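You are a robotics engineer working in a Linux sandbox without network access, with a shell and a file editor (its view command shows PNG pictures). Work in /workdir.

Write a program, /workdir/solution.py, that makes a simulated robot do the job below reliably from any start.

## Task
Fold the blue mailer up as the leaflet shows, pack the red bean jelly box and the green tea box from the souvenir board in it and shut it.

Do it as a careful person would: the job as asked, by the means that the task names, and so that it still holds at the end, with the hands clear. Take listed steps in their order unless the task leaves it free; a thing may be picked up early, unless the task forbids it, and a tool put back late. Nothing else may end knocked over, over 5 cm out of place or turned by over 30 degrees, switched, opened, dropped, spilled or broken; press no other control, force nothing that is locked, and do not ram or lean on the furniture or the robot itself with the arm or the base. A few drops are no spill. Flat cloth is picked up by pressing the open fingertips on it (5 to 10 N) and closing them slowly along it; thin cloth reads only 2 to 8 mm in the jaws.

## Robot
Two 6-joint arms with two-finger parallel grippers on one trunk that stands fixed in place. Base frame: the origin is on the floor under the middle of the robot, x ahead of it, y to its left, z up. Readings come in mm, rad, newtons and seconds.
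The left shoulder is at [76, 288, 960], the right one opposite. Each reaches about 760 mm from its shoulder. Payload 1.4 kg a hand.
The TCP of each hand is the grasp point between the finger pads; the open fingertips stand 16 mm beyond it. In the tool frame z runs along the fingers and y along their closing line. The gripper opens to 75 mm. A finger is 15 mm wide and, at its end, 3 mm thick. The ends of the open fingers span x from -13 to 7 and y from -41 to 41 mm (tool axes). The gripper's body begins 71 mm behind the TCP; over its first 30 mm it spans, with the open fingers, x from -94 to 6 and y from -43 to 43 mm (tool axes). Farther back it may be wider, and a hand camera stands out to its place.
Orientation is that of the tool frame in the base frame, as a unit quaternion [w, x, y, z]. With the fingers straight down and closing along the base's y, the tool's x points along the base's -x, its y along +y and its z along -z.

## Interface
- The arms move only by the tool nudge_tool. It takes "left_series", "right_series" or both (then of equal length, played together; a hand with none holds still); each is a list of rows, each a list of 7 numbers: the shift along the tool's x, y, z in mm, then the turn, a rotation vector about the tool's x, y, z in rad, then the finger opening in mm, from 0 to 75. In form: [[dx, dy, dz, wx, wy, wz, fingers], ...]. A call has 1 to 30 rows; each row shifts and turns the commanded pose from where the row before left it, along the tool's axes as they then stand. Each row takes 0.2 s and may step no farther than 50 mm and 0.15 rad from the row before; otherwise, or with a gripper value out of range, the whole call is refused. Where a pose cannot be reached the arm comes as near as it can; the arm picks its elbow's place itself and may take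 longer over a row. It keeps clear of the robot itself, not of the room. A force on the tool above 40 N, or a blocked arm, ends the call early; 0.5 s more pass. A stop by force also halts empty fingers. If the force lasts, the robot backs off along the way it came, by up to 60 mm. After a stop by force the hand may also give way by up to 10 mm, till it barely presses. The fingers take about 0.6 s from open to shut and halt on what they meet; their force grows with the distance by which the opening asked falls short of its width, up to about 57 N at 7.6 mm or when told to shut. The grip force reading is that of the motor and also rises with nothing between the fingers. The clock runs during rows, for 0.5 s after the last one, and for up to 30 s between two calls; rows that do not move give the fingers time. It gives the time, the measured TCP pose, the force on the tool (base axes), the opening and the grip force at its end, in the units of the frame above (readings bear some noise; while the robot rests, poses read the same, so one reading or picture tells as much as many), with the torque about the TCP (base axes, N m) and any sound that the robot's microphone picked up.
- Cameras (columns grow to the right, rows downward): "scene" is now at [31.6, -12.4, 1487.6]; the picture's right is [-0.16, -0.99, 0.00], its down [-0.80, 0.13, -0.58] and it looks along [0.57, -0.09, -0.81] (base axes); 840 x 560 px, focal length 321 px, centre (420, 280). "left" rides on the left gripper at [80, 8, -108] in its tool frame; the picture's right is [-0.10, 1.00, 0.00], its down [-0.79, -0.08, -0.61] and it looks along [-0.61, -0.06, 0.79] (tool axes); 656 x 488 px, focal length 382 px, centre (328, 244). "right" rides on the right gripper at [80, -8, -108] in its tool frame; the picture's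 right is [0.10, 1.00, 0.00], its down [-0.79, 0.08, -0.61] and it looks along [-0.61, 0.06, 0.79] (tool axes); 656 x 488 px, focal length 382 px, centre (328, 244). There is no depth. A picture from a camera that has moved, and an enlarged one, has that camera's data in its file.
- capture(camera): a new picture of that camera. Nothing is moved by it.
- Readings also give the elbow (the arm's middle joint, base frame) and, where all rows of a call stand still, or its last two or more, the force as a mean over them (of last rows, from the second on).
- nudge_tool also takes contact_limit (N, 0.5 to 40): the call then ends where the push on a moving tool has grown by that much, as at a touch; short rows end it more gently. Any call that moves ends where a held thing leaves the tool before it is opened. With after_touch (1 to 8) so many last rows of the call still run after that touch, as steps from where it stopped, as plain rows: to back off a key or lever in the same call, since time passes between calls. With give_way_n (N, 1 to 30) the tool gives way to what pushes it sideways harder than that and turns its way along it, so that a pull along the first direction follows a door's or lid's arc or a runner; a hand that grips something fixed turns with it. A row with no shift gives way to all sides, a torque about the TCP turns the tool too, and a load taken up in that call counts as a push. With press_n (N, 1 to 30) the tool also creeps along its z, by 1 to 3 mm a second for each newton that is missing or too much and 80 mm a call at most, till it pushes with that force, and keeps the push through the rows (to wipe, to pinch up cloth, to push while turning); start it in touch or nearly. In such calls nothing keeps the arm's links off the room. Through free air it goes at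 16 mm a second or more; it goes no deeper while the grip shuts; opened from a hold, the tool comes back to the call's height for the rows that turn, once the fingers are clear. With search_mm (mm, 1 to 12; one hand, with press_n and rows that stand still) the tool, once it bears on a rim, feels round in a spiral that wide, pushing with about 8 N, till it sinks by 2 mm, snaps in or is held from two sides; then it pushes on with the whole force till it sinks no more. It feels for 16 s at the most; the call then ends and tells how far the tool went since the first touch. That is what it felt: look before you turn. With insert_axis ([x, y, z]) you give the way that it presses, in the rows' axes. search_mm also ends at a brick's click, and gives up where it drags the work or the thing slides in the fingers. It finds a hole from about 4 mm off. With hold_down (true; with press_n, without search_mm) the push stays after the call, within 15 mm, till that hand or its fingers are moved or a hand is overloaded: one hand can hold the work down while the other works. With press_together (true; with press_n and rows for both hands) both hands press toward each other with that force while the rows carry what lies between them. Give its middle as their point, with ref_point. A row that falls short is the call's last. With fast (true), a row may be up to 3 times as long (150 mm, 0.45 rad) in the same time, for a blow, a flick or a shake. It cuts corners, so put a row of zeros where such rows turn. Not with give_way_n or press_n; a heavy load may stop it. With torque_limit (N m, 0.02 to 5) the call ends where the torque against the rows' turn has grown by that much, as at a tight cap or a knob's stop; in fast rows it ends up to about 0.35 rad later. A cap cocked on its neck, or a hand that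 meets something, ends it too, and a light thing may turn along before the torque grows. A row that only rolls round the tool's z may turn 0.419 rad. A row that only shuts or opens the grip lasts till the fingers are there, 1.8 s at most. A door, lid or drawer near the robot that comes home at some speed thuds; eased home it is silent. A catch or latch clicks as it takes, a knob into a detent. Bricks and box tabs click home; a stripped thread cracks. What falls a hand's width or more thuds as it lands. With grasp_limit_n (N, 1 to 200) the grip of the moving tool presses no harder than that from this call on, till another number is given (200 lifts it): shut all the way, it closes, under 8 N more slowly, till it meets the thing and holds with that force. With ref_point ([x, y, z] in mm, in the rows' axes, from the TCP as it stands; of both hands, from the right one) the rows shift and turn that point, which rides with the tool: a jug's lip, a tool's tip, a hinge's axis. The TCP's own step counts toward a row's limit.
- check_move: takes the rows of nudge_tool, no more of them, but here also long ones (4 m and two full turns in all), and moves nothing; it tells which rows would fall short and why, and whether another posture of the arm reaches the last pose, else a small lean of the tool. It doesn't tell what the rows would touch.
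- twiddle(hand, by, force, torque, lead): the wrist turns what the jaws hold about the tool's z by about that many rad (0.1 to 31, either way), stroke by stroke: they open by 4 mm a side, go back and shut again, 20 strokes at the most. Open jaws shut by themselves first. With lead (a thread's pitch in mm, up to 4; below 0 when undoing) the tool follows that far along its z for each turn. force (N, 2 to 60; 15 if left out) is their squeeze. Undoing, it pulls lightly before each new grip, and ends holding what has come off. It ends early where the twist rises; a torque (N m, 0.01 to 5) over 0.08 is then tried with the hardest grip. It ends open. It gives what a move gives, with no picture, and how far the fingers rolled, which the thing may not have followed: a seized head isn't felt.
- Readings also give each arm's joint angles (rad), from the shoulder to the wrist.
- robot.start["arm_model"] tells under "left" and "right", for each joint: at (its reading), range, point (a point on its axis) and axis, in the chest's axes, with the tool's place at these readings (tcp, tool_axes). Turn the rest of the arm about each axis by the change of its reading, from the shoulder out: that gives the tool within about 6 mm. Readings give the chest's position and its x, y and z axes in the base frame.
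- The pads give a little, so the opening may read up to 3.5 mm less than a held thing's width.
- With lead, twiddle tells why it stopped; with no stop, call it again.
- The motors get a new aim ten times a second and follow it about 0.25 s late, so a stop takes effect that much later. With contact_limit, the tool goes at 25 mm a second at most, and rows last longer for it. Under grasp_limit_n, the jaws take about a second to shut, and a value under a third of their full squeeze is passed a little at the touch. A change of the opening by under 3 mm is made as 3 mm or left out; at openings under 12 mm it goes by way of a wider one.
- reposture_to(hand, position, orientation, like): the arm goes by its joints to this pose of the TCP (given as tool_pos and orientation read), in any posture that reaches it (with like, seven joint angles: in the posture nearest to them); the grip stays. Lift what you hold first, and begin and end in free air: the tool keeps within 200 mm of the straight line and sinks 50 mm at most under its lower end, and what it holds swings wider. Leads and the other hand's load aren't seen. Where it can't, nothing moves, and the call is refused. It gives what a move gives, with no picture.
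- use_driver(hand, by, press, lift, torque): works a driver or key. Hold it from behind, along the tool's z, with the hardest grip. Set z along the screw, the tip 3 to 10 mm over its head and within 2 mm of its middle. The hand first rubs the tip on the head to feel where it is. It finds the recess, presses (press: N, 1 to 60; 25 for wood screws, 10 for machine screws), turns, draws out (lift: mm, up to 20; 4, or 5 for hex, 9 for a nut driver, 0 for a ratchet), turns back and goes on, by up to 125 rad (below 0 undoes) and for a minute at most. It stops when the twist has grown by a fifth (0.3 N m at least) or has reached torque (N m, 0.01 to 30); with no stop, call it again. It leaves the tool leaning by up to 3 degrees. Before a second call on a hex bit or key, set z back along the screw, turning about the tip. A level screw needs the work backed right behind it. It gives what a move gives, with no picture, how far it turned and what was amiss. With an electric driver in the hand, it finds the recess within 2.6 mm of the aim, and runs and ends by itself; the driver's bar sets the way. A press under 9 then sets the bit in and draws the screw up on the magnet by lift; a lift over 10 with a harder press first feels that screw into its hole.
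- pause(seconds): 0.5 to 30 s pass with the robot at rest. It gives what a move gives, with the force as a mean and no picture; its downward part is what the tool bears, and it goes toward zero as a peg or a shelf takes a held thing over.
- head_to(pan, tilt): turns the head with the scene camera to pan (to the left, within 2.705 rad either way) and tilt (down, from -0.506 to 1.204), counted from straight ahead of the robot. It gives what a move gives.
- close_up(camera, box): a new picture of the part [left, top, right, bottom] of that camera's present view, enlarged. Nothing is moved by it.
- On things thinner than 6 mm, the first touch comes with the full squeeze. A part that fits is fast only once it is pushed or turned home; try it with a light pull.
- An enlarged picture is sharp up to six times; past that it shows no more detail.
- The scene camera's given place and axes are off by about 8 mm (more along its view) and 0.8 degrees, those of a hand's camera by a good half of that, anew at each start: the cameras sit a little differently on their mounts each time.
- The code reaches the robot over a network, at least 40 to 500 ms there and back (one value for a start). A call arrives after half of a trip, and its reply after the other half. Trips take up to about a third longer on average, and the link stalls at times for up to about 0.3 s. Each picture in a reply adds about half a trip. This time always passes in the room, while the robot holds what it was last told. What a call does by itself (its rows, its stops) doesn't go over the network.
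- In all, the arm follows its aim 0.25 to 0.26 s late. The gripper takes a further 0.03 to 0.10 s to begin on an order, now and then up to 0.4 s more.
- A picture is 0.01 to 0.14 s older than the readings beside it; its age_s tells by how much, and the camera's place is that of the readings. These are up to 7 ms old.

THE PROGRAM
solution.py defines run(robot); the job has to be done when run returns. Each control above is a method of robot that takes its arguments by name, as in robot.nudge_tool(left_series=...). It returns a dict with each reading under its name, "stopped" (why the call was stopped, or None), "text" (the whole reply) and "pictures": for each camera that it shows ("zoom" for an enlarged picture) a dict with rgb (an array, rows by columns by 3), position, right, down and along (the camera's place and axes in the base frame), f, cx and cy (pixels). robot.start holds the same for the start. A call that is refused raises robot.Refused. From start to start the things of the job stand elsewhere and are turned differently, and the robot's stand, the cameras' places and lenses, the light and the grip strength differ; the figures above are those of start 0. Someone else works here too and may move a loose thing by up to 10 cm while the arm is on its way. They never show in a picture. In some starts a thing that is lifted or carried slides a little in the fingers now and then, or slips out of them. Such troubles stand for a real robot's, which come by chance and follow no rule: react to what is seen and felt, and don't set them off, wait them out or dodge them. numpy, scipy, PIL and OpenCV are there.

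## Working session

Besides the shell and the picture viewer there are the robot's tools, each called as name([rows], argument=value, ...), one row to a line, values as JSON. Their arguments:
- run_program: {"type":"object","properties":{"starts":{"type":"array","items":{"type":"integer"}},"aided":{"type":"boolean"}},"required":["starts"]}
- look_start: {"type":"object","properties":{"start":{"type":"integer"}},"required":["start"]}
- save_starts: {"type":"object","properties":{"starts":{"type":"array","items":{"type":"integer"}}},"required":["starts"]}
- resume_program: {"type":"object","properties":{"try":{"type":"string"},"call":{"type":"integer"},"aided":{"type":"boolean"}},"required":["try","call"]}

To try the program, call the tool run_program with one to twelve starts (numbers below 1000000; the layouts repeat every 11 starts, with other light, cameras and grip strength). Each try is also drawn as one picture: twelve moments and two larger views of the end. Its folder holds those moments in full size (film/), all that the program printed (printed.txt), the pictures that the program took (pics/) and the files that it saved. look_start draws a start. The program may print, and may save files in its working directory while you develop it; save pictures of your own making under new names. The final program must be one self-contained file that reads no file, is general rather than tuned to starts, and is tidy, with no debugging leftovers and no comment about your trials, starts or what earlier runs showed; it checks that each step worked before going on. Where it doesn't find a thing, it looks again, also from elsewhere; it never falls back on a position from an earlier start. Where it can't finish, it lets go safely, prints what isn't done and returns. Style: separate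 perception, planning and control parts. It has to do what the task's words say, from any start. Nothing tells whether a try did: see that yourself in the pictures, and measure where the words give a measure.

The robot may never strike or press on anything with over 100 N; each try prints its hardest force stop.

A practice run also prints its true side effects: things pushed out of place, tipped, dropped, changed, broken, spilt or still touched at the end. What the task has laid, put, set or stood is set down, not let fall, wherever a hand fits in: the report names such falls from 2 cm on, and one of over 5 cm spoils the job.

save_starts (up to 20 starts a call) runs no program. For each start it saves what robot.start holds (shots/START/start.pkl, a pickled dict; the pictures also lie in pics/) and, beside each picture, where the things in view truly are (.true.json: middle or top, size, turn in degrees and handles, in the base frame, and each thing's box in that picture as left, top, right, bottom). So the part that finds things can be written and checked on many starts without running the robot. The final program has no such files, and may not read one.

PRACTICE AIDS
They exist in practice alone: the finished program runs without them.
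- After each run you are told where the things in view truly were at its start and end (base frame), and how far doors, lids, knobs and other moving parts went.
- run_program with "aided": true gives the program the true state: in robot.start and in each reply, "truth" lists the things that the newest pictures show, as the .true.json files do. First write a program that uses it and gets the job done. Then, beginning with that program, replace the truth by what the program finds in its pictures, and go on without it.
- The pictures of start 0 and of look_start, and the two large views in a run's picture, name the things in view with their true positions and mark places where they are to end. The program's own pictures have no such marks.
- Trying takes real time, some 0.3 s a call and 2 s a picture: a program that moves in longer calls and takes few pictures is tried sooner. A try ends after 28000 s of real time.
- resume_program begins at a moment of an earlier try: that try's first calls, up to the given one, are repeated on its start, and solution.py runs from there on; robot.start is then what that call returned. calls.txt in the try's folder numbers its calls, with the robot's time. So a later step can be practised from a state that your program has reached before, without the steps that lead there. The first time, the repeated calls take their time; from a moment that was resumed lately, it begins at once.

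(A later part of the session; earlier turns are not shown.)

```bash
cd /workdir && cat src/50_room.py | sed -n 1,262p
```

```text
# ---------------------------------------------------------------------------
# Planning: poses and ways that the arms reach without touching what they should not
# ---------------------------------------------------------------------------
RANDOM = np.random.default_rng(0)
NO_PUSH = np.zeros(3)
NOTHING = np.zeros((0, 4))
BENCH_FRONT, BENCH_TOP = 165.0, 925.0           # the robot's own stand
FIELD_LOW, FIELD_HIGH, FIELD_STEP = np.array([-150, 0, -250]), np.array([155, 120, 70]), 2.5
# Where the way of a load may have its corner, from the middle of the straight way.
CORNERS = sorted(product(range(-160, 161, 40), range(-160, 161, 40), (0, 40, 90)), key=np.linalg.norm)

# Where the tool should truly be, its opening, and the force that its point `at` should exert (None: as before).
Aim = namedtuple("Aim", "pose grip push at", defaults=(None, None, None, None))
# The tool's point `at` is to be on `point`, with one of the given axes; card: the mailer's points at that moment.
Stop = namedtuple("Stop", "point axes card grip push at", defaults=(0, NO_PUSH, TIP))
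Route = namedtuple("Route", "cost hand aims hold", defaults=((),))       # hold: aims of the other hand
NO_ROUTE = Route(math.inf, None, [])


def _all_axes():
    axes = []
    for tilt in range(0, 91, 10):
        count = max(1, round(30 * math.sin(math.radians(tilt))))
        for azimuth in np.arange(count) * 360 / count:
            lean = turn(turn(Z, azimuth) @ X, tilt) @ axes_from(-Z, x=X)
            axes += [lean @ turn(Z, roll) for roll in range(0, 360, 20)]
    return np.array(axes)


ANY_AXES = _all_axes()


@lru_cache(maxsize=None)
def hand_field(opening):
    grid = np.stack(np.meshgrid(*(np.arange(a, b + 1, FIELD_STEP, dtype=np.float32) for a, b in zip(FIELD_LOW, FIELD_HIGH)),
                                indexing="ij"), -1)
    return hand_distance(grid, opening).astype(np.float32)


@lru_cache(maxsize=None)
def hand_skin(opening):
    shares = np.array([[1, 0], [0.5, 0.5], [0, 1]])
    return thinned(np.vstack([np.kron(np.kron(shares, shares), shares) @ hull for hull in hand_hulls(opening)]), 12)


def swept(stops):
    """The card at all these stops at once."""
    return Card(thinned(np.vstack([stop.card.points for stop in stops]), 8), stops[0].card.sheets)


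def balls(centres, radius):
    return np.c_[centres, np.full(len(centres), radius)]


def arm_solid(arm, aims):
    """Balls (x, y, z, radius) that stand for an arm, and for its command, at all these aims."""
    parts = [NOTHING]
    for aim in aims:
        for pose in [aim.pose] + ([arm.led_pose(aim.pose, aim.push, aim.at)] if np.any(aim.push) else []):
            parts += [balls(pose(hand_skin(round(aim.grip))), 0),
                      balls(arm.postures(pose.p[None], pose.R[None])[2][0], arm.BALL_RADIUS)]
    return thinned(np.vstack(parts), 14)


def hand_gaps(p, R, opening, points):
    """For each tool pose and point: its distance from the gripper, and how far it is behind the fingertips."""
    local = points.astype(np.float32) @ R.astype(np.float32) - (p[:, None] @ R).astype(np.float32)
    local[..., 1] = np.abs(local[..., 1])
    field = hand_field(5 * round(opening / 5))
    cell = [np.clip((local[..., k] - float(FIELD_LOW[k])) / FIELD_STEP + 0.5, 0, field.shape[k] - 1).astype(np.int32)
            for k in range(3)]
    return field[tuple(cell)], float(TIP[2]) - local[..., 2]


class Room:
    """The table top and what stands on it beside the mailer."""

    slack = 0               # how much farther than usual an arm may push the springy card aside

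    def __init__(self, table, outline=((0, -900), (900, -900), (900, 900), (0, 900))):
        self.table, self.outline = table, np.array(outline, np.float32)
        self.things = NOTHING

    def top(self):
        return np.c_[self.outline, np.full(len(self.outline), self.table)]

    def support(self, points):
        """How far inside the table's edge these points lie, at least."""
        return min(cv2.pointPolygonTest(self.outline, (float(x), float(y)), True) for x, y, _ in np.atleast_2d(points))

    def clearances(self, mailer, frames):
        """How far the mailer's low parts are from the things on the table when it stands at each of these frames."""
        card = mailer.frame.local(mailer.card().points)
        things = [frame.local(self.things[:, :3])[:, :2] for frame in frames]
        gaps = cKDTree(card[card[:, 2] < 45, :2]).query(things, distance_upper_bound=100)[0]
        return np.min(gaps - self.things[:, 3], axis=1, initial=100)

    def slide_way(self, mailer, goal):
        """Frames along which the mailer gets to a goal, round what lies in its way, and a cost for the detour."""
        start, shares = mailer.frame, np.linspace(0, 1, 19)
        first, last = self.clearances(mailer, [start, goal])
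        wanted = np.interp(shares, (0, 0.3, 0.7, 1), np.minimum([first, 25, 25, last], 25))
        bows = [NO_PUSH] + [turn(Z, 45 * k) @ X * far for far in (30, 70, 120) for k in range(8)]
        leads = (0, 0.5, -0.5, 1, -1)           # how far the turn is ahead of the shift
        detours = [(np.linalg.norm(bow) / 25 + 1.5 * abs(lead), bow, lead) for bow in bows for lead in leads]
        best = math.inf, None
        for cost, bow, lead in sorted(detours, key=lambda detour: detour[0]):
            if cost >= best[0]:
                break
            turned, shifted = (np.clip(shares * (1 + abs(lead)) - max(0, late), 0, 1) for late in (-lead, lead))
            way = [Frame(start.p + (goal.p - start.p) * b + bow * 4 * share * (1 - share), start.towards(goal, a).R)
                   for share, a, b in zip(shares, turned, shifted)]
            short = max(0, np.max(wanted - self.clearances(mailer, way)), 45 - self.support([frame.p for frame in way[3:]]))
            if short < 10 and cost + short / 2 < best[0]:
                best = cost + short / 2, way
        return best

    def strain(self, arm, p, R, opening, card, solid, berth=0.0, leeway=7):
        """Joint angles for tool poses, and a cost for nearing limits and obstacles (infinite where it won't do).

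        The fingertips may touch the card and the table unless a berth is asked for.
        """
        q, margin, links = arm.postures(p, R)
        cost = np.where(margin > 0.06, (np.maximum(0, 0.25 - margin) / 0.1) ** 2, np.inf)
        across = -arm.side * q[:, 0]            # the elbow then nears the trunk
        cost += np.maximum(0, across - 0.7) ** 2
        for barred in arm.barred:
            cost += 3 * np.maximum(0, 1 - np.linalg.norm(q - barred, axis=1) / 0.3)

        def charge(shortfall, most):
            live = np.isfinite(cost)
            if live.any():
                short = np.maximum(shortfall(p[live], R[live], links[live]).reshape(live.sum(), -1).max(1), 0)
                cost[live] += np.where(short < most, (short / 2) ** 2, np.inf)

        def wanted(back):
            return np.maximum(np.clip(0.16 * (back - 25), -4, 10), berth or -4)

        def table(p, R, links):
            corners = np.vstack(hand_hulls(opening))
            x, z = (p[:, k:k + 1] + R[:, k] @ corners.T for k in (0, 2))
            arm_x, _, arm_z = (links[:, arm.LOWER_ARM] - arm.BALL_RADIUS).transpose(2, 0, 1)
            return np.c_[self.table + wanted(TIP[2] - corners[:, 2]) - z, np.minimum(BENCH_FRONT - x, BENCH_TOP - z),
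                         self.table + 10 - arm_z, np.minimum(BENCH_FRONT - arm_x, BENCH_TOP - arm_z) + 18]

        def own_arm(p, R, links):
            return 55 - hand_distance((links[:, arm.UPPER_ARM] - p[:, None]) @ R, opening)

        def links_near(points, radius):
            tree = cKDTree(points)
            reach = arm.BALL_RADIUS + radius + 12
            return lambda p, R, links: reach - tree.query(links, distance_upper_bound=reach)[0]

        def near(points):
            return points[np.linalg.norm(points[:, :3] - p.mean(0), axis=1) < 270 + np.ptp(p, axis=0).max()]

        def hand_card(p, R, links):
            gap, back = hand_gaps(p, R, opening, near(card.points))
            return wanted(back) - gap

        def pierced(p, R, links):
            ends = p[:, None] + (FINGER_LINES + np.sign(FINGER_LINES) * Y * opening / 2) @ R.transpose(0, 2, 1)
            through = np.zeros(len(p), bool)
            for name, frame in card.sheets.items():
                a, b = frame.local(ends).reshape(len(p), -1, 2, 3).transpose(2, 0, 1, 3)
                pose, line = np.nonzero(a[..., 2] * b[..., 2] < 0)
                a, b = a[pose, line], b[pose, line]
                through[pose[inside(PANELS[name].outline, a + (b - a) * a[:, 2:] / (a - b)[:, 2:])]] = True
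            return through * 10.0

        def hand_solid(p, R, links):
            return 14 + near(solid)[:, 3] - hand_gaps(p, R, opening, near(solid)[:, :3])[0]

        solid = np.vstack([solid, self.things])
        checks = [table, own_arm, pierced] + [links_near(solid[solid[:, 3] == r, :3], r) for r in set(solid[:, 3])]
        for check in checks + [hand_solid] * bool(len(near(solid))):
            charge(check, leeway)
        for check in [links_near(card.points, 0)] + [hand_card] * bool(len(near(card.points))):
            charge(check, leeway + self.slack)
        return q, cost

    def route(self, arm, stops, solid=NOTHING):
        """Chooses the tool's axes at each stop so that the arm is strained and turned least."""
        layers = []
        for earlier, stop in zip([None] + stops, stops):
            p = stop.point - stop.axes @ stop.at
            q, cost = self.strain(arm, p, stop.axes, stop.grip, stop.card, solid)
            live = np.flatnonzero(np.isfinite(cost))
            q, cost, axes, p, before = q[live], cost[live], stop.axes[live], p[live], None
            if layers and len(live):
                q0, cost0, axes0, p0, _ = layers[-1]
                swing = np.degrees(np.arccos(np.clip((axes.reshape(-1, 9) @ axes0.reshape(-1, 9).T - 1) / 2, -1, 1)))
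                near = (swing < 30) & (axes[..., 2] @ axes0[..., 2].T > 0.955) & (np.abs(q[:, 5:] - q0[:, 5]) < 1)
                total = cost0 + np.where(near, (swing / 25) ** 2, np.inf)
                i, j = np.nonzero(np.isfinite(total))
                total[i, j] += self.brush((p0[j], axes0[j], earlier.card.points), (p[i], axes[i], stop.card.points), stop)
                cost, before = cost + total.min(1), total.argmin(1)
            if not np.isfinite(cost).any():
                return Route(math.inf, arm.hand, [])
            layers.append((q, cost, axes, p, before))
        aims, k = [], np.argmin(cost)
        for stop, (_, _, axes, p, before) in zip(stops[::-1], layers[::-1]):
            aims.insert(0, Aim(Frame(p[k], axes[k]), stop.grip, stop.push, stop.at))
            k = None if before is None else before[k]
        return Route(float(cost.min()), arm.hand, aims)

    @staticmethod
    def brush(starts, ends, stop):
        """Costs for the card's coming near the gripper behind the fingertips on moves from stop to stop."""
        near = np.linalg.norm(stop.card.points - stop.point, axis=1) < 190
        near &= stop.card.points[:, 2] > stop.point[2]
        short = 0
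        for share in (0.25, 0.5, 0.75):
            p, R, points = (a + (b - a) * share for a, b in zip(starts, ends))
            gap, back = hand_gaps(p, R / np.linalg.norm(R, axis=1, keepdims=True), stop.grip, points[near])
            short = np.maximum(short, np.max(np.minimum(0.4 * (back - 30), 22) - gap, axis=1, initial=0))
        return (short / 9) ** 3

    def held_route(self, arm, stops, cost, solid=NOTHING):
        """Like route, for a hand that keeps one of several holds throughout; each hold has a cost of its own."""
        cost, places = np.array(cost, float), []
        for k, stop in enumerate(stops):
            places.append(stop.point - (stop.axes @ stop.at[..., None])[..., 0])
            cost[arm.postures(places[k], stop.axes)[1] <= 0.06] = np.inf
            if not np.isfinite(cost).any():
                return Route(math.inf, arm.hand, [])
        for stop, p in zip(stops, places):
            live = np.isfinite(cost)
            cost[live] += self.strain(arm, p[live], stop.axes[live], stop.grip, stop.card, solid)[1]
            if not np.isfinite(cost).any():
                return Route(math.inf, arm.hand, [])
        k = np.argmin(cost)
        return Route(float(cost[k]), arm.hand, [Aim(Frame(p[k], stop.axes[k]), stop.grip, stop.push, stop.at[k])
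                                                for stop, p in zip(stops, places)])

    def press(self, arm, point, force, card, solid):
        """The route on which the shut fingertips press down on a point, as hard as the arm's command may lead."""
        p = point - ANY_AXES @ BALL
        _, cost = self.strain(arm, p, ANY_AXES, 0, card, solid)
        steepest = np.argsort(cost + ANY_AXES[:, 2, 2])[:40]
        tries = [(k, share) for k in steepest for share in (1, 0.8, 0.6) if np.isfinite(cost[k])]
        if not tries or self.support(point) < 8:
            return Route(math.inf, arm.hand, [])
        aims = [Aim(Frame(p[k], ANY_AXES[k]), 0, -Z * force * share, BALL) for k, share in tries]
        led = [arm.led_pose(aim.pose, aim.push, BALL) for aim in aims]
        cost = np.array([cost[k] + 15 * (1 - share) + 0.3 * ANY_AXES[k, 2, 2] for k, share in tries])
        cost += Room(0).strain(arm, *stacked(led), 0, Card(card.points[:0], {}), solid)[1] / 4
        return Route(float(cost.min()), arm.hand, [aims[np.argmin(cost)]])

    def standoff(self, arm, pose, opening, card, solid):
        """A pose in free air from which a straight move leads to this one."""
        back = -pose.R[:, 2]
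        ways = [unit(a * back + b * Z + side) for a, b in ((1, 0), (1, 1), (0, 1), (0.2, 0.2))
                for side in [NO_PUSH] + [turn(Z, k * 45) @ X * 0.6 for k in range(8)]]
        shifts = np.array([way * length for length in (30, 50, 75, 12) for way in ways] + [NO_PUSH])
        R = np.repeat(pose.R[None], len(shifts), 0)
        cost = np.arange(len(shifts)) / 50
        for share, berth in zip(np.arange(1, 9) / 8, (0, 2, 4, 6, 7, 8, 8, 16)):
            cost += np.minimum(self.strain(arm, pose.p + shifts * share, R, opening, card, solid, berth, 50)[1], 1000)
        return pose.shifted(shifts[np.argmin(cost)])

    def carry_way(self, arm, start, end, card, solid, load):
```

```bash
cd /workdir && cat dev/e53.py dev/e54.py dev/mk.sh; grep -n "pack" runs/104_start2010/log.txt | cut -c1-220 | head -40; sed -n 141,165p src/30_arm.py
```

```text
DEV['marks']=False; DEV['cap']=3000
_m0=Skills.mark
def _m1(self,tag,hand=None,name=None,pic=False): return _m0(self,tag,hand,name,DEV['marks'])
Skills.mark=_m1
def _with_marks(name):
    f=getattr(Skills,name)
    def g(self,*a):
        DEV['marks']=True
        try: f(self,*a)
        finally: DEV['marks']=False
    setattr(Skills,name,g)
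_with_marks('tuck_in'); _with_marks('pack')
def carry_on(job,most):
    while (step:=job.next_step()) and most:
        most-=1
        try: job.attempt(step)
        except Trouble as t: print(f"Trying to {step.what}: {t}"); job.let_go()
        job.look()
def run(robot):
    carry_on(resume(robot,'104_start4006',735),1)
_with_marks('bend_tuck')
def run(robot):
    carry_on(resume(robot,'104_start4006',735),6)
#!/bin/bash
cd /workdir; cat src/[1-8]*.py dev/aid.py "$@" dev/tail.py > solution.py; python -m py_compile solution.py
264:STEP pack the red bean jelly box: right 3.0 3.0 #658 t=1306
265:PRINT Trying to pack the red bean jelly box: the box is not where it was seen
271:STEP pack the red bean jelly box: right 3.0 3.0 #684 t=1333
275:  pack #699 [243  19 115] g16/0 F5,3 bearL=90
278:PRINT Trying to pack the red bean jelly box: the box is not in the fingers as it should be
284:STEP pack the red bean jelly box: right 3.1 3.1 #728 t=1387
288:  pack #741 [245  28 116] g14/0 F3,2 gx=505 rx=468
291:PRINT Trying to pack the red bean jelly box: the box is not in the fingers as it should be
297:STEP pack the red bean jelly box: right 3.1 3.1 #770 t=1438
302:  pack #787 [240  38 118] g0/0 F5,2 gx=517 rx=480
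305:PRINT Trying to pack the red bean jelly box: the box is not in the fingers as it should be
311:STEP pack the red bean jelly box: right 3.1 3.1 #816 t=1488
315:  pack #833 [244  50 115] g14/0 F5,3 
318:PRINT Trying to pack the red bean jelly box: the box is not in the fingers as it should be
324:STEP pack the red bean jelly box: right 3.1 3.1 #864 t=1545
328:  pack #878 [240  59 118] g10/0 F6,3 gw=-105 gx=538 rw=-105 rx=500
331:PRINT Trying to pack the red bean jelly box: the box is not in the fingers as it should be
337:STEP pack the red bean jelly box: right 3.2 3.2 #911 t=1601
341:  pack #924 [242  67 110] g35/6 F4,2 gx=550 rx=512 ry=-142 rz=840
344:PRINT Trying to pack the red bean jelly box: the box is not in the fingers as it should be
350:PRINT Gave up (could not pack the red bean jelly box): the red bean jelly box is not packed, the green tea box is not packed, the lid is not shut.
def hand_hulls(opening):
    """Corners of the gripper's convex pieces."""
    fingers = [np.array([(x, side * (opening / 2 + y), TIP[2] - back) for back, least, thick in pair
                         for y in (0, thick) for x in (least, FINGER_EDGE)])
               for side in SIDES for pair in zip(FINGER, FINGER[1:])]
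    return fingers + [np.array([(x, y, z) for z in block[:, 2] for y in block[:, 1] for x in block[:, 0]])
                      for block in BLOCKS]


def hand_distance(points, opening):
    """About how far points (in the tool's frame) lie outside the gripper."""
    def outside(*excess):
        return np.sqrt(sum(np.maximum(e, 0) ** 2 for e in excess)) + np.minimum(np.maximum.reduce(excess), 0)

    x, y, z = points[..., 0], np.abs(points[..., 1]), points[..., 2]
    back, across = TIP[2] - z, y - opening / 2
    least, thick = (np.interp(back, FINGER[:, 0], FINGER[:, k]) for k in (1, 2))
    distance = outside(np.maximum(x - FINGER_EDGE, 0.74 * (least - x)), np.maximum(-across, across - thick),
                       np.maximum(-back, back - FINGER[-1, 0]))
    for low, high in BLOCKS:
        distance = np.minimum(distance, outside(np.maximum(low[0] - x, x - high[0]), y - high[1],
                                                np.maximum(low[2] - z, z - high[2])))
    return distance
```

```bash
cd /workdir && sed -n 255,300p runs/104_start2010/log.txt | cut -c1-260; sed -n 1,28p src/30_arm.py; sed -n 128,140p src/30_arm.py; grep -n "BERTH\|FINGER_EDGE =\|^TIP\|^CARD" src/*.py | head
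```

```text
  squeeze #637 [ 92 -24   2] g9/9 F18,14
  SHORT 639 right hand out of reach, approached as far as the arm can row 3 (row 3: the arm would meet the other arm; short by 4.0 mm and 0.017 rad)
  squeeze #639 [ 97 -24   6] g29/0 F11,13
  squeeze #640 [ 92 -22   6] g9/50 F8,13
  squeeze #641 [ 92 -25   2] g9/9 F18,14
  roll_side #644 [ 95 -20  86] g30/0 F4,14
SAW #650 0.69  
GOOD red (array([ 448.2, -146. ]), 83, array([89.1, 35.1, 21. ])) err [ 1.2 -0.7 -0.5]
GOOD gre (array([ 495.8, -155.3]), 78, array([68.6, 37.4, 20.1])) err [ 1.9 -0.   0. ]
STEP pack the red bean jelly box: right 3.0 3.0 #658 t=1306
PRINT Trying to pack the red bean jelly box: the box is not where it was seen
  FAIL left miss [1.3 1.5 2.2] #661 [-393 -141  228] g0/0 F2,1 back=89 fearL=90 front=89 gw=-103 gx=492 gy=-156 innerL=96 innerR=96 outerR=90 topL=83 topR=84 x=438 y=102 yaw=-88
  FAIL right miss [-0.1 -0.3 -0.7] #663 [245  -1  59] g75/0 F1,2 
SAW #676 0.72  
GOOD red (array([ 448.2, -146. ]), 83, array([89.1, 35.1, 21. ])) err [ 1.2 -0.7 -0.5]
GOOD gre (array([ 495.8, -155.3]), 78, array([68.6, 37.4, 20.1])) err [ 1.9 -0.   0. ]
STEP pack the red bean jelly box: right 3.0 3.0 #684 t=1333
  pick #692 [244   3  26] g75/0 F18,2 outerL=90
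  pick #694 [244  15  26] g49/0 F14,2 gx=494 rw=-101 rx=456
  pick #696 [242  18  26] g45/6 F12,3 gx=496 gy=-153 rw=-103 rx=459
  pack #699 [243  19 115] g16/0 F5,3 bearL=90
  set_down #702 [240  -1  30] g0/29 F10,3 
  set_down #704 [241   0 105] g10/0 F3,2 
PRINT Trying to pack the red bean jelly box: the box is not in the fingers as it should be
  FAIL left miss [ 1.7  2.2 -0.6] #705 [-392 -141  226] g0/0 F2,3 
  FAIL right miss [ 1.2 -0.1 -0.6] #707 [241   0 105] g10/0 F3,2 
SAW #720 0.73  
GOOD red (array([ 462.9, -144.9]), 78, array([89.2, 35.1, 21. ])) err [ 1.  -0.6 -0.5]
GOOD gre (array([ 500.3, -152.4]), 78, array([68.3, 37. , 20.1])) err [ 2.3 -0.1  0. ]
STEP pack the red bean jelly box: right 3.1 3.1 #728 t=1387
  pick #734 [244  15  26] g74/0 F19,2 gx=498
  pick #736 [244  25  26] g50/6 F15,2 gx=501 gy=-151 rx=465 ry=-144
  pick #738 [243  27  26] g50/6 F14,2 gx=503 gy=-149
  pack #741 [245  28 116] g14/0 F3,2 gx=505 rx=468
  set_down #744 [241  13  30] g0/26 F8,3 
  set_down #746 [241  15 106] g10/0 F2,2 
PRINT Trying to pack the red bean jelly box: the box is not in the fingers as it should be
  FAIL left miss [ 0.7  0.8 -1.2] #747 [-393 -142  225] g0/0 F2,2 
  FAIL right miss [ 0.7 -0.5  0.9] #749 [241  15 106] g10/0 F2,2 
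SAW #762 0.70  
GOOD red (array([ 472.2, -142.2]), 77, array([89.1, 35. , 21. ])) err [ 1.2  0.1 -0.5]
GOOD gre (array([ 509.6, -149.1]), 78, array([68.3, 37. , 20.1])) err [1.6 0.1 0. ]
STEP pack the red bean jelly box: right 3.1 3.1 #770 t=1438
  UNSETTLED right [-2 -1 -1] [-2 -1 -3] [-1  0 -2] [3 0 1] [5 2 8] trim [-0.  -0.4  0.1 -0.2  0.2  0.2] lag [ 0.1 -0.4  0.4 -0.4  0.4  0.2] q [ 13.  33. 103.  24.  32. -57.]
  pick #780 [241  24  27] g74/0 F19,2 gx=507
  pick #782 [242  36  26] g49/1 F15,2 gx=513 rx=476
# ---------------------------------------------------------------------------
# Model of the arms
# ---------------------------------------------------------------------------
class Arm:
    """Kinematics of one arm, as read and as it truly stands.

    Joints: azimuth, shoulder, elbow, wrist pitch, wrist yaw, roll (rad).
    """

    LINKS = (20.0, 264.0, 252.3, 73.9)
    FOREARM_BEND = -0.2401
    WRIST_TO_TCP = np.array([44.1, 0, 166.3])
    LOW = np.array([-2.5, -1.53, 0.27, -1.53, -1.53, -2.05])
    HIGH = np.array([2.5, 2.05, 3.05, 1.53, 1.53, 2.05])
    STIFFNESS = np.array([80, 80, 80, 30, 15, 15.0])               # N m / rad
    FRICTION = np.radians([0.22, 0.72, 0.6, 0.42, 0.44, 0.4])      # how far a joint trails its command
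    BACKLASH = np.radians([0.14, 0.02, 0.01, 0.02, 0.02, 0.08])
    FLEX = np.radians([0, 0.06, 0.05, 0.45, 0.7, 0])               # per N m of weight
    # Spread of the errors: joint zeros, foot shift, foot tilt, camera shift, camera turn.
    ERROR_SPREAD = np.r_[np.radians([1, 1.5, 1.5, 3, 2, 2]), 8, 5, 5, np.radians([0.6, 0.8]),
                         5, 4, 6, np.radians([0.4, 0.4, 0.3])]
    # Balls that cover the links, as blends of shoulder, elbow, knuckle, wrist and wrist motor.
    BALLS = np.maximum(0, 1 - np.abs(np.r_[0.3, 0.55, 0.8, np.linspace(1, 2, 6), 2.5, 3, 3.5, 4][:, None] - np.arange(5)))
    UPPER_ARM = slice(0, 4)
    LOWER_ARM = slice(5, None)
    BALL_RADIUS = 35.0

    def __init__(self, hand):


# The gripper in the tool's frame. Sections of a finger: distance from its tip, least x, thickness.
TIP = np.array([0, 0, 16.0])
BALL = np.array([0, 0, 12.0])        # middle of the shut fingertips, which poke like a ball of about 4 mm radius
EYE, GAZE = np.array([80, 0, -108]), np.array([-0.35, 0, 0.93])        # the camera, and its view past the fingers
FINGER = np.array([(0, -6, 2.5), (30, -33, 7.5), (58, -58, 20), (74, -94, 29), (87, -94, 29)])
FINGER_EDGE = 6.5
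FINGER_LINES = np.array([(x, side, z) for side in SIDES for x, z in ((3, 13), (3, -60), (-3, 13), (-66, -58))], float)
BLOCKS = np.array([[(-94, -47, -100), (7, 47, -71)], [(-74, -30, -195), (-14, 30, -100)],
                   [(-14, -12, -135), (70, 12, -105)], [(66, -22, -140), (100, 22, -102)]], float)


src/20_mailer.py:7:CARD = 3.0                  # its thickness
src/30_arm.py:131:TIP = np.array([0, 0, 16.0])
src/30_arm.py:135:FINGER_EDGE = 6.5
src/55_planner.py:6:BERTH = 29                  # how far from the mailer's middle each box is to lie
src/55_planner.py:276:            return min(BERTH, -BERTH, key=cost), 4, CARD
src/55_planner.py:279:        x = max(BERTH, (side * other[:, 0]).max() + good.size[1] / 2 + 10)
```

```bash
cd /workdir && cat src/60_body.py | sed -n 41,202p; cat src/62_hands.py; cat dev/aid.py
```

```text
class Body:
    """Moves the arms to true poses and keeps the latest readings."""

    def __init__(self, robot):
        self.robot = robot
        self.reply = robot.start
        self.clicked = False
        self.adrift = set()
        self.arms = {hand: Arm(hand) for hand in HANDS}
        self.drives = {hand: Drive(self.arms[hand], robot.start) for hand in HANDS}

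    def note(self, reply):
        if "left_joint angles" in reply:
            self.reply = reply
        if "click" in reply.get("heard", ""):
            self.clicked = True
        return reply

    def joints(self, hand):
        return self.arms[hand].joints(self.reply)

    def give(self, hand):
        q = self.joints(hand)
        return self.arms[hand].give(q, np.tanh((self.drives[hand].command - q) / 0.003))

    def pose(self, hand):
        return self.arms[hand].true_pose(self.joints(hand), self.give(hand))

    def opening(self, hand):
        return self.reply[hand + "_grip_width"]

    def nearest_hands(self, point):
        return sorted(HANDS, key=lambda hand: np.linalg.norm(self.arms[hand].foot - point))

    def _solve(self, hand, pose):
        q, margin = self.arms[hand].solve(pose)
        if margin < 0.01:
            raise Trouble(f"a pose is out of the {hand} arm's reach")
        return q

    def _track(self, aims, step, by_joints):
        """Per hand, the joint angles, opening and push of each row; the hands pass their aims together."""
        state = {hand: Aim(d.pose, d.grip, d.push, d.at) for hand, d in self.drives.items() if hand in aims}
        track = {hand: [] for hand in aims}
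        for k in range(max(map(len, aims.values()))):
            legs = {}
            for hand, old in state.items():
                new = aims[hand][min(k, len(aims[hand]) - 1)]
                state[hand] = Aim(*(a if b is None else b for a, b in zip(old, new)))
                legs[hand] = (old, state[hand])
            ends = {hand: [self.arms[hand].solve(a.pose)[0], self._solve(hand, b.pose)] for hand, (a, b) in legs.items()}
            count = 1
            for hand, (a, b) in legs.items():
                length = max(np.linalg.norm(b.pose.p - a.pose.p), 300 * np.linalg.norm(to_rotvec(a.pose.R.T @ b.pose.R)))
                if by_joints:
                    way = [self.arms[hand].read_pose(q) for q in np.linspace(*ends[hand], 9)]
                    length = 8 * max(max(np.linalg.norm(u.p - v.p), 300 * np.linalg.norm(to_rotvec(u.R.T @ v.R)))
                                     for u, v in zip(way, way[1:]))
                count = max(count, math.ceil(length / step), math.ceil(np.linalg.norm(np.subtract(b.push, a.push)) / 4))
            for share in np.arange(1, count + 1) / count:
                for hand, (a, b) in legs.items():
                    q0, q1 = ends[hand]
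                    q = q0 + (q1 - q0) * share if by_joints else self._solve(hand, a.pose.towards(b.pose, share))
                    track[hand].append((q, b.grip, a.push + np.subtract(b.push, a.push) * share, b.at))
        return track

    def _play(self, track, **options):
        """Sends the track in calls. A call that ends because the card left the jaws goes on from there."""
        done, total = 0, max(map(len, track.values()))
        while done < total:
            rows, origins = {hand: [] for hand in track}, []
            while done < total and len(origins) < 26:
                commands = {hand: self.drives[hand].lead(*track[hand][done]) for hand in track}
                count = max(self.drives[hand].rows_needed(command) for hand, command in commands.items())
                for hand, command in commands.items():
                    rows[hand] += self.drives[hand].rows_to(command, count)
                origins += [done] * count
                done += 1
            try:
                reply = self.note(self.robot.nudge_tool(**{hand + "_series": rows[hand] for hand in rows}, **options))
            except self.robot.Refused as refusal:
                self.adrift.update(rows)
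                raise Trouble(f"a move was refused: {refusal}") from refusal
            if reply["stopped"]:
                for hand, drive in self.drives.items():
                    if hand not in track and drive.push.any():
                        track[hand] = [(drive.q, drive.grip, drive.push, drive.at)] * total
                    drive.anchor(reply)
                row = re.search(r"row (\d+)", reply["stopped"])
                if "left the tool" not in reply["stopped"] or not row:
                    self.adrift.update(HANDS)
                    raise Trouble("a move ended early: " + reply["stopped"])
                done = origins[min(int(row[1]), len(origins)) - 1]
            for key in (key for key in reply if "out of reach" in key):
                short = [hand for hand in HANDS if hand in key]
                self.adrift.update(short)
                for hand in short:
                    self.arms[hand].barred.append(self.joints(hand))
                lack = max(map(float, re.findall(r"short by ([\d.]+) mm", str(reply[key]))), default=math.inf)
                if lack > 12 or any(np.linalg.norm(self.miss(hand)) > 30 for hand in short):
                    raise Trouble(f"{key}: {reply[key]}")

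    def anchor(self, hand):
        """After a move that fell short, sets the robot's command to where the hand is, so that it is known again."""
        if hand in self.adrift:
            place, axes, joints = (self.reply[hand + key] for key in ("_tool_pos", "_orientation", "_joint angles"))
            self.drives[hand].anchor(self.reply)
            with suppress(self.robot.Refused):
                self.note(self.robot.reposture_to(hand=hand, position=place, orientation=axes, like=joints))
                self.adrift.remove(hand)

    def check_command(self, hand):
        """In free air, the joints trail their command by no more than their friction."""
        if np.any(np.abs(self.drives[hand].command - self.joints(hand)) > Arm.FRICTION + 0.012):
            self.adrift.add(hand)
        self.anchor(hand)

    def move(self, aims, step=25, wait=0, by_joints=False, **options):
        """Takes each hand through its list of aims, at most `step` mm a row, then rests for `wait` rows."""
        track = self._track(aims, step, by_joints)
        self._play({hand: rows + rows[-1:] * wait for hand, rows in track.items()}, **options)

    def press(self, hand, push, most=33):
        """Builds up a push as far as the force reading allows; returns the share of it that is on."""
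        for share in (0.6, 0.74, 0.87, 1):
            self.move({hand: [Aim(push=push * share)]})
            if np.linalg.norm(self.reply[hand + "_force"]) * (1 + 0.13 / share) > most:
                break
        return share

    def pause(self, seconds):
        self.note(self.robot.pause(seconds=seconds))

    def miss(self, hand):
        """How far the fingertips are from their aim."""
        return self.pose(hand)(TIP) - self.drives[hand].pose(TIP)

    def settle(self, hand, within=1.5, rounds=4, most=14):
        """In free air or against a light load, takes out what the joints still lack."""
        drive = self.drives[hand]
        for _ in range(rounds):
            if np.linalg.norm(self.miss(hand)) < within:
                break
            lack = drive.q + drive.arm.give(drive.q, 0) - self.joints(hand) - self.give(hand)
            drive.heading = np.clip(drive.heading + np.clip(lack / 0.004, -0.7, 0.7), -1, 1)
            drive.trim = np.clip(drive.trim + 0.7 * lack, -0.04, 0.04)
            self._play({hand: [(drive.q, drive.grip, drive.push, drive.at)]})
        if np.linalg.norm(self.miss(hand)) > most:
            raise Trouble(f"the {hand} hand is held up")

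    def follow(self, hand, aims, step=10, within=3):
        """Goes from aim to aim against a light load, and makes sure of each."""
        for aim in aims:
            self.move({hand: [aim]}, step=step)
            self.settle(hand, within, 2, within + 12)

    def relax(self, hand):
        """The hand stays where it is, and stops pushing."""
        self.anchor(hand)
        drive = self.drives[hand]
        drive.q, drive.heading, drive.trim = self.joints(hand), np.zeros(6), np.zeros(6)
        self._play({hand: [(drive.q, drive.grip, NO_PUSH, drive.at)]})


class Hands:
    """Takes the hands to and from their work round what is in the way."""

    def __init__(self, body, room):
        self.body, self.room = body, room

    def solid(self, hand):
        """The other arm as it stands."""
        drive = self.body.drives[OTHER[hand]]
        return arm_solid(drive.arm, [Aim(drive.pose, drive.grip, drive.push, drive.at)])

    def travel(self, hand, pose, grip, mailer):
        self.body.check_command(hand)
        drive = self.body.drives[hand]
        drive.trim = np.zeros(6)
        way = self.room.way(drive.arm, drive.pose, pose, min(grip, drive.grip), mailer.card(), self.solid(hand))
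        first = drive.arm.true_pose((drive.q + drive.arm.solve(way[0])[0]) / 2, drive.arm.give(drive.q, 0))
        self.body.move({hand: [Aim(first, None, NO_PUSH)] + [Aim(pose, grip) for pose in way]}, step=35, by_joints=True)

    def carry(self, hand, pose, load, mailer):
        drive = self.body.drives[hand]
        drive.trim = np.zeros(6)
        _, way = self.room.carry_way(drive.arm, drive.pose, pose, mailer.card(), self.solid(hand), load)
        if not way:
            raise Trouble(f"the {hand} arm has no free way for its load")
        self.body.move({hand: [Aim(pose) for pose in way]})
        self.body.settle(hand)

    def standoff(self, hand, pose, grip, mailer):
        return self.room.standoff(self.body.arms[hand], pose, grip, mailer.card(), self.solid(hand))

    def reach(self, hand, aim, mailer, exactly=False):
        """Comes to an aim; the last bit is straight and slow."""
        off = self.standoff(hand, aim.pose, aim.grip, mailer)
        self.travel(hand, off, aim.grip, mailer)
        if exactly:
            self.body.move({hand: [Aim(aim.pose.towards(off, 0.25))]}, step=12)
            self.body.settle(hand)
        self.body.move({hand: [aim._replace(push=NO_PUSH), aim]}, step=4 if exactly else 10)

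    def leave(self, hand, mailer):
        drive = self.body.drives[hand]
        self.body.move({hand: [Aim(None, None, NO_PUSH), Aim(self.standoff(hand, drive.pose, drive.grip, mailer))]}, step=12)

    def park(self, hand, mailer):
        arm = self.body.arms[hand]
        pose = arm.true_pose(np.array([0.7 * arm.side, 0.1, 1.7, 1.2, 0, 0]))
        if np.linalg.norm(self.body.drives[hand].pose.p - pose.p) > 10:
            self.travel(hand, pose, self.body.drives[hand].grip, mailer)


# ---- dev helpers
import pickle, sys, os, types, time, glob, traceback
np.set_printoptions(precision=1, suppress=True, linewidth=200)
TRUTH={}; FRESH=[]; DEV=dict(G=Frame(),cap=2600,marks=True,hist=[],t0=time.time()); LAST={}
SHORT={'front wall':'front','back wall':'back','lid':'lid','tuck flap':'tuck'}
for w,s in (('left','L'),('right','R')):
    SHORT.update({w+' front ear':'fear'+s,w+' back ear':'bear'+s,w+' outer wall':'outer'+s,w+' wall top':'top'+s,w+' inner wall':'inner'+s,w+' lid wing':'wing'+s})
_print=print
def log(*a):
    with open('log.txt','a') as f: _print(*a,file=f)
def print(*a):
    log('PRINT',*a); DEV['hist'].append('!' if a[0].startswith('Trying') else a[0][:90]); job=DEV.get('job')
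    if job and a[0].startswith('Trying') and 'no way' not in a[0]:
        for h in HANDS: job.mark(f'FAIL {h} miss {job.body.miss(h)@job.mailer.frame.R}',h); job.eyes.hand_picture(h); keep('fail'+h,job)
        job.eyes.close_up(job.mailer.frame([0,0,60]),170); keep('fail',job)
class Halt(BaseException): pass
class Counted:
    def __init__(s,robot,n=0): s._r=robot; s.n=n; s.start=robot.start; s.Refused=robot.Refused; s.see(robot.start)
    def see(s,r):
        if r.get('truth'):
            FRESH[:]=[t['name'].replace('blue mailer ','') for t in r['truth']]
            for n,t in zip(FRESH,r['truth']): TRUTH[n]=t
        s.t=max([s.__dict__.get('t',0)]+[v for k,v in r.items() if k.startswith('time') and isinstance(v,float)])
        if s.n==2: log({k:str(v)[:30] for k,v in r.items() if 'left' not in k and 'right' not in k})
    def __getattr__(s,k):
        f=getattr(s._r,k)
        def g(**kw):
            try: r=f(**kw)
            except s.Refused as e: log('  REFUSED',s.n,k,str(e)[:200]); raise
            s.n+=1; s.see(r)
            for key in r:
                if 'out of reach' in key: log('  SHORT',s.n,key,str(r[key])[:160])
            if r.get('heard'): log('  SOUND',s.n,r['heard'])
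            if r.get('stopped'): log('  STOP',s.n,str(r['stopped'])[:90])
            return r
        return g
def which_start(): return int(os.getcwd().rsplit('start',1)[1].split('_')[0])
def yaw_of(F): return math.degrees(math.atan2(F.R[1,0],F.R[0,0]))
def truth_mailer():
    t=TRUTH['blue mailer']; M=Frame(np.array(t['centre'])-[0,0,1.5],turn(Z,t['yaw']))
    A=[(SHORT[n],TRUTH[n]) for n in FRESH if n in SHORT and PANELS[SHORT[n]].parent=='floor']
    if len(A)>1:
        a=np.array([PANELS[n].hinge for n,_ in A]+[(0,0)]); w=np.array([p['pivot'][:2] for _,p in A]+[t['centre'][:2]])
        za=(a-a.mean(0))@[1,1j]; zw=(w-w.mean(0))@[1,1j]; R=turn(Z,np.degrees(np.angle((zw*za.conj()).sum())))
        M=Frame([*(w.mean(0)-R[:2,:2]@a.mean(0)),M.p[2]],R)
    return Mailer(DEV['G']@M,{SHORT[n]:TRUTH[n]['now'] for n in TRUTH if n in SHORT})
def true_good(n):
    t=TRUTH[n]; return Good(n,DEV['G']@Frame(np.array(t['centre'])-Z*t['size'][2]/2,turn(Z,t['yaw'])),t['size'])
def state(tag):
    t=TRUTH['blue mailer']; now={SHORT[n]:TRUTH[n]['now'] for n in FRESH if n in SHORT}
    now.update(x=t['centre'][0],y=t['centre'][1],yaw=t['yaw'],tilt=t.get('tilt',0))
    for n in GOODS:
        if n in TRUTH: now.update({n[0]+k:v for k,v in zip('xyzwt',[*TRUTH[n]['centre'],TRUTH[n]['yaw'],TRUTH[n].get('tilt',0)])})
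    ch={k:v for k,v in now.items() if abs(v-LAST.get(k,0))>1.4}; LAST.update(ch)
    log(tag,' '.join(f"{k}={v:.0f}" for k,v in sorted(ch.items())))
def _mark(self,tag,hand=None,name=None,pic=False):
    b=self.body; r=b.robot
    if tag.startswith('STEP'):
        log(tag,f'#{r.n} t={r.t:.0f}'); w=tag[5:].split(':')[0].split(); DEV['hist'].append(w[0][:4]+'-'+(w[-1] if w[-1] not in('wall','box','flap','in','upright') else w[2][:5])); return
    if not hand: return log(' ',tag)
    tag=f"  {tag} #{r.n} {self.mailer.frame.local(b.pose(hand)(TIP)).round().astype(int)} g{b.opening(hand):.0f}/{b.reply[hand+'_grasp_force']:.0f} F{np.linalg.norm(b.reply[hand+'_force']):.0f},{np.linalg.norm(b.reply[OTHER[hand]+'_force']):.0f}"
    if not (DEV['marks'] or 'FAIL' in tag) or not TRUTH: return log(tag)
    r.capture(camera=hand); seen=set(FRESH)
    if pic: self.eyes.close_up(self.mailer.frame([0,0,60]),170)
    elif name and not any(SHORT.get(n)==name for n in seen): r.capture(camera='scene')
    FRESH[:]=seen|set(FRESH)
    state(tag)
Skills.mark=_mark
_slide=Planner.slide_route
def _s(self,m,way):
    log(f'  SLIDE {way[-1].p[:2]} {yaw_of(way[-1]):.0f} via {way[9].p[:2].round()} {yaw_of(way[9]):.0f}'); DEV['hist'][-1]='~'; return _slide(self,m,way)
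Planner.slide_route=_s
_awk=Planner.awkwardness
def _aw(self,*a):
    r=_awk(self,*a); f=sys._getframe(1)
    if f.f_code.co_name=='attempt': L=f.f_locals; L['self'].mark("STEP %s: %s %.1f %.1f" % (L['step'].what,L['route'].hand,L['route'].cost,L['route'].cost+r[0]))
    return r
Planner.awkwardness=_aw
def _moved(hand,f):
    job=f.f_locals.get('self')
    if isinstance(job,Skills) and f.f_code.co_name not in ('end','let_go','hold_for'):
        L=f.f_locals; job.mark(f.f_code.co_name[:9]+(f" {L['force']:.0f}N after {148-L.get('lack',148):.0f}" if 'force' in L else ''),hand)
_move=Body.move
def _mv(self,aims,*a,**k): _move(self,aims,*a,**k); _moved(list(aims)[0],sys._getframe(1))
Body.move=_mv
_follow=Body.follow
def _fo(self,hand,aims,**k):
    for aim in aims: _follow(self,hand,[aim],**k); _moved(hand,sys._getframe(1))
Body.follow=_fo
_settle=Body.settle
def _se(self,hand,within=1.5,rounds=4,most=14):
    seq=[]
    for _ in range(rounds):
        seq.append(self.miss(hand).round().astype(int)); _settle(self,hand,within,1,math.inf)
    d=self.drives[hand]
    if rounds==4 and np.linalg.norm(self.miss(hand))>7: log('  UNSETTLED',hand,*seq,self.miss(hand).round().astype(int),'trim',np.degrees(d.trim),'lag',np.degrees(d.command-self.joints(hand)),'q',np.degrees(d.q).round())
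    _settle(self,hand,within,0,most)
Body.settle=_se
_pinit=Picture.__init__
def _pi(self,shot): _pinit(self,shot); DEV['pic']=(self,shot['rgb'])
Picture.__init__=_pi
def packed():
    pic,raw=DEV['pic']; return dict(p=pic.camera.p,R=pic.camera.R,f=pic.f,centre=pic.centre,hidden=cv2.imencode('.png',pic.hidden)[1],png=cv2.imencode('.png',raw)[1])
def flat(m): return (m.frame.p.copy(),m.frame.R,dict(m.angles))
def keep(kind,job,**more):
    n=job.body.robot.n
    pickle.dump(dict(pic=packed(),n=n,true=flat(truth_mailer()) if TRUTH else None,seen=flat(job.mailer),fresh=[SHORT.get(x,x) for x in FRESH],latched=set(job.latched),
        goods={g:(true_good(g).frame.p,true_good(g).frame.R,true_good(g).size) for g in GOODS if g in TRUTH},last=DEV['hist'][-1:],outline=job.room.outline)|more,open(f'{kind}_{n:04d}.pkl','wb'))
def wrap(cls,name,after):
    f=getattr(cls,name)
    def g(self,*a): r=f(self,*a); after(self,r,*a); return r
    setattr(cls,name,g)
SAW={}
def _vm(self,r,likely,frame):
    m,share=r; keep('look',DEV['job'],guess=flat(likely[0].moved(frame)),seen=flat(m))
    now=dict(m.angles,x=m.frame.p[0],y=m.frame.p[1],yaw=yaw_of(m.frame)); ch={k:v for k,v in now.items() if abs(v-SAW.get(k,0))>2.5}; SAW.update(ch); err=''
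    if TRUTH:
        T=truth_mailer(); e=np.r_[T.frame.local(m.frame.p)[:2],np.degrees(to_rotvec(m.frame.R@T.frame.R.T)[2]),[m.angles[n]-T.angles[n] for n in NAMES[1:]]]
        err=' '.join(f"{n}{v:+.0f}" for n,v in zip(['x','y','yaw']+NAMES[1:],e) if abs(v)>{'x':2.5,'y':2.5,'yaw':1,'top':15,'inn':15}.get(n[:3],6) and (n in('x','y','yaw') or n in [SHORT.get(x) for x in FRESH]))
    log(f'SAW #{self.body.robot.n} {share:.2f}',' '.join(f"{k}={v:.0f}" for k,v in sorted(ch.items())),'ERR '*bool(err)+err)
wrap(Eyes,'view_of_mailer',_vm)
def _fg(self,g,name,*a):
    keep('goods',DEV['job']); log('GOOD',name[:3],g and (g.frame.p[:2],round(yaw_of(g.frame)),g.size),'err',g and name in TRUTH and g.frame.p-true_good(name).frame.p)
wrap(Eyes,'find_good',_fg)
def _uh(self,r,hand,g): keep('under',DEV['job'],good=(g.name,g.frame.p,g.frame.R,g.size),ok=r)
wrap(Eyes,'is_under_hand',_uh)
wrap(Job,'look',lambda self,r:checkpoint(self))
def _mod():
    m=types.ModuleType(__name__); m.__dict__.update(globals()); sys.modules['<run_path>']=m
def checkpoint(job):
    _mod(); r=job.body.robot; job.body.robot=None; job.body.reply={k:v for k,v in job.body.reply.items() if k!='pictures'}; rgb=job.eyes.whole.rgb; job.eyes.whole.rgb=None
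    pickle.dump((job,TRUTH,DEV['G']),open(f'ck_{r.n}.pkl','wb')); job.body.robot=r; job.eyes.whole.rgb=rgb
    if r.t>DEV['cap']: raise Halt
def resume(robot,run,n):
    _mod(); job,T,DEV['G']=pickle.load(open(glob.glob(f'/workdir/runs/{run}*/ck_{n}.pkl')[0],'rb')); job.body.robot=Counted(robot,n); DEV['job']=job
    if robot.start.get('truth'): TRUTH.update(T|TRUTH)
    return job
_ready=get_ready
def get_ready(eyes,hands):
    M=truth_mailer().frame if TRUTH else None
    job=DEV['job']=_ready(eyes,hands)
    if M:
        M2=truth_mailer().frame; DEV['G']=job.mailer.frame@M2.inverse(); log('READY',job.mailer.frame.p-M2.p,M2.p-M.p,round(yaw_of(DEV['G']),2),eyes.body.robot.t)
    return job
_main=run
def run(robot): _main(Counted(robot))
```

```bash
cd /workdir && sed -n 1,124p src/55_planner.py | sed -n '1,20p;48,70p;104,124p'; sed -n 1,96p src/66_skills.py; sed -n 184,194p src/66_skills.py
```

```text
SET = 0.6                   # the share of a bend that a crease keeps when it is held for a while
RAISE, PACK = "raise the flap ", "pack the "
OVERBEND = 148
UPRIGHT = 88
TUCK_BENT = {"lid": 14, "tuck": 65}
BERTH = 29                  # how far from the mailer's middle each box is to lie
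PLACES = {"front": (-60, -30, 30, 60), "tuck": (-40, 0, 40), "wing": (0,), "fear": (0,)}       # for the jaws, along a crease
# How a side wall is rolled: angles of its three creases, the fingertip's radius, the tool's angle, opening and push.
ROLL = np.array([(50, 0, 0, 52, 65, 0, 0), (70, 8, 8, 52, 68, 20, 1), (90, 12, 10, 52, 72, 45, 2),
                 (90, 40, 12, 53, 75, 62, 2), (90, 68, 12, 54, 76, 72, 2), (90, 92, 14, 54, 78, 70, 3),
                 (90, 95, 30, 55, 82, 61, 4), (90, 95, 48, 56, 86, 49, 5), (90, 95, 62, 57, 90, 35, 5)])
# Stations: where before the robot (x, y, turn) both arms get at the mailer best, and what may be tried round them.
FACING, BROADSIDE, ASLANT = (420, 130, -28), (410, 100, -89), (405, 120, -62)
DETOURS = np.array(list(product(range(-45, 106, 15), range(-150, 201, 25), range(-28, 29, 7))))
DETOUR_SCALE = np.array([50, 90, 14])


def cheapest(routes):
    return min(routes, key=lambda route: route.cost, default=NO_ROUTE)

def poke(mailer, name, along, angle, radius, under=5.0, force=0.0):
    """The stop at which the shut fingertips push a panel, which stands at an angle, square to its face."""
    shape = mailer.bent({name: angle})
    push = shape.crease(name).R @ turn(X, angle) @ Z * force
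    shape = shape.loaded(name, shape.around(name, along, radius, angle), push)
    return Stop(shape.around(name, along, radius, angle, under), ANY_AXES, shape.card(), 0, push, BALL)


class Planner:
    """Lists, for each thing that is done to a mailer `m`, the routes by which the hands can do it."""

    def __init__(self, room, arms, tries):
        self.room, self.arms, self.tries = room, arms, tries

    # Routes for either hand, and what the other hand does meanwhile.

    def held_routes(self, stops, cost):
        return [self.room.held_route(arm, stops, cost) for arm in self.arms.values()]

    def free_routes(self, stops):
        return [self.room.route(arm, stops) for arm in self.arms.values()]

    def with_holder(self, m, route, stops, spots, force=15):
    def awkwardness(self, m, frames, spare):
        """Costs for the mailer's standing over the table's edge or close to other things."""
        overhang = np.array([max(0, spare - 5 - self.room.support(frame(OUTLINES["floor"]))) for frame in frames])
        gaps = self.room.clearances(m, frames)
        return np.where(gaps < spare / 2, np.inf, (overhang / 8) ** 2 + (np.maximum(0, 1.5 * spare - gaps) / 7) ** 2)

    def better_way(self, m, step, cost):
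        """The way to a place near the step's station at which it costs clearly less, or None."""
        frames = [Frame([x, y, self.room.table], turn(Z, yaw)) for x, y, yaw in step.station + DETOURS]
        detours = DETOURS / DETOUR_SCALE
        costs = (detours ** 2).sum(1) + self.awkwardness(m, frames, 22)
        best, best_way, planned = cost - 2, None, 0
        while costs.min() + 4 < min(best, 40) and planned < (12 if best_way else 30):
            k = np.argmin(costs)
            detour, way = self.room.slide_way(m, frames[k])
            if way:
                total = costs[k] + detour + cheapest(step.routes(m.moved(frames[k]), *step.arguments)).cost
                best, best_way = min((best, best_way), (total, way), key=lambda plan: plan[0])
            planned += 1 if way else 0.3
            costs[np.linalg.norm(detours - detours[k], axis=1) < 0.55] = np.inf
        return best_way
class Skills:
    """What the hands can do with the mailer. Each skill carries out one planned route and notes what it meant to change."""

    def __init__(self, eyes, hands, mailer):
        self.eyes, self.hands, self.body = eyes, hands, hands.body
        self.mailer = mailer
        self.latched, self.pressed_home = set(), False
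        self.jams = Counter()               # how often each step was stopped by force
        self.holder, self.holding, self.parting = "right", NO_PUSH, []      # the holding hand, its push, its way off
        self.doubted = np.zeros(3)          # where a hand's camera last missed a box

    # Taking hold and letting go.

    def take(self, hand, aims):
        """Pinches a flap: over it, astride it, and with it in line with the fingers."""
        body = self.body
        self.hands.reach(hand, aims[0], self.mailer)
        body.settle(hand)
        body.move({hand: [aims[1]]}, step=10, grasp_limit_n=200)
        body.move({hand: [Aim(grip=aims[1].grip - 15 if aims[1].grip > 26 else 0)]}, wait=1)
        body.move({hand: [aims[2]]}, step=10, wait=1)
        if body.opening(hand) < 1:
            raise Trouble("the flap is not between the fingers")

    def hold_for(self, route):
        """Holds the mailer for a route; returns the working hand and its aims."""
        _, hand, aims, hold = route
        self.holder = OTHER[hand]
        if len(hold) == 1:
            self.hands.reach(self.holder, hold[0], self.mailer, exactly=True)
        else:
            self.take(self.holder, hold)
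            self.body.move({self.holder: hold[3:4]})
            self.mailer = self.mailer.bent({"front": UPRIGHT})
        self.holding, self.parting = self.body.drives[self.holder].push, hold[4:]
        drift = self.body.miss(self.holder) * (X + Y)
        self.mailer = self.mailer.moved(self.mailer.frame.shifted(drift))
        return hand, [aim._replace(pose=aim.pose.shifted(drift)) for aim in aims]

    def hold_on(self):
        """Renews the holding hand's push if a stop has taken it off, lest the other hand lift the mailer as it leaves."""
        if self.holding.any() and not self.body.drives[self.holder].push.any():
            with suppress(Trouble):
                self.body.relax(self.holder)
                self.body.move({self.holder: [Aim(push=self.holding)]})

    def begin(self, route):
        """Holds the mailer and brings the working hand to its first aim."""
        hand, aims = self.hold_for(route)
        self.hands.reach(hand, aims[0], self.mailer)
        self.body.settle(hand)
        return hand, aims

    def leave(self, hand, angles):
        self.mailer = self.mailer.bent(angles)
        self.hands.leave(hand, self.mailer)

    def end(self, hand, angles):
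        """Takes first the working hand and then the holding one off the mailer."""
        self.leave(hand, angles)
        self.holding = NO_PUSH
        if self.parting:
            self.body.relax(self.holder)
            self.body.move({self.holder: [Aim(grip=self.parting[0].grip), Aim(), *self.parting]}, step=10)
        self.hands.leave(self.holder, self.mailer)

    def back_out(self, hand, aims):
        """Takes a hand that is held up out of the card by the way it came."""
        self.body.relax(hand)
        self.hold_on()
        self.body.move({hand: [aim._replace(push=NO_PUSH) for aim in aims]}, step=12)

    def let_go(self, hands=HANDS):
        """Frees the hands from their work: first the one that does not hold the mailer down."""
        body = self.body
        for hand in sorted(hands, key=lambda hand: hand == self.holder):
            with suppress(Trouble):
                body.relax(hand)
                self.hold_on()
                wider = min(75, body.opening(hand) + 16 * (body.opening(hand) > 1))
                body.move({hand: [Aim(grip=wider)]}, wait=2, grasp_limit_n=200)
                self.hands.leave(hand, self.mailer)
            self.holding = NO_PUSH

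    def clear(self):
        """Parks both arms; one may have to make way for the other."""
        waiting = [OTHER[self.holder], self.holder]
        for _ in range(4):
            for hand in list(waiting):
                with suppress(Trouble):
                    self.hands.park(hand, self.mailer)
                    waiting.remove(hand)
            if not waiting:
                return
            self.let_go(waiting)

    def sweep(self, route, name, _, rest):
        """A fingertip sweeps an ear or a wing round, past the angle at which it is to rest."""
        body = self.body
        hand, aims = self.begin(route)
        body.follow(hand, aims[1:-2], within=4)
        body.pause(8)
        body.move({hand: aims[-2:]}, step=10)
        self.end(hand, {name: rest})

    # The side walls.
```

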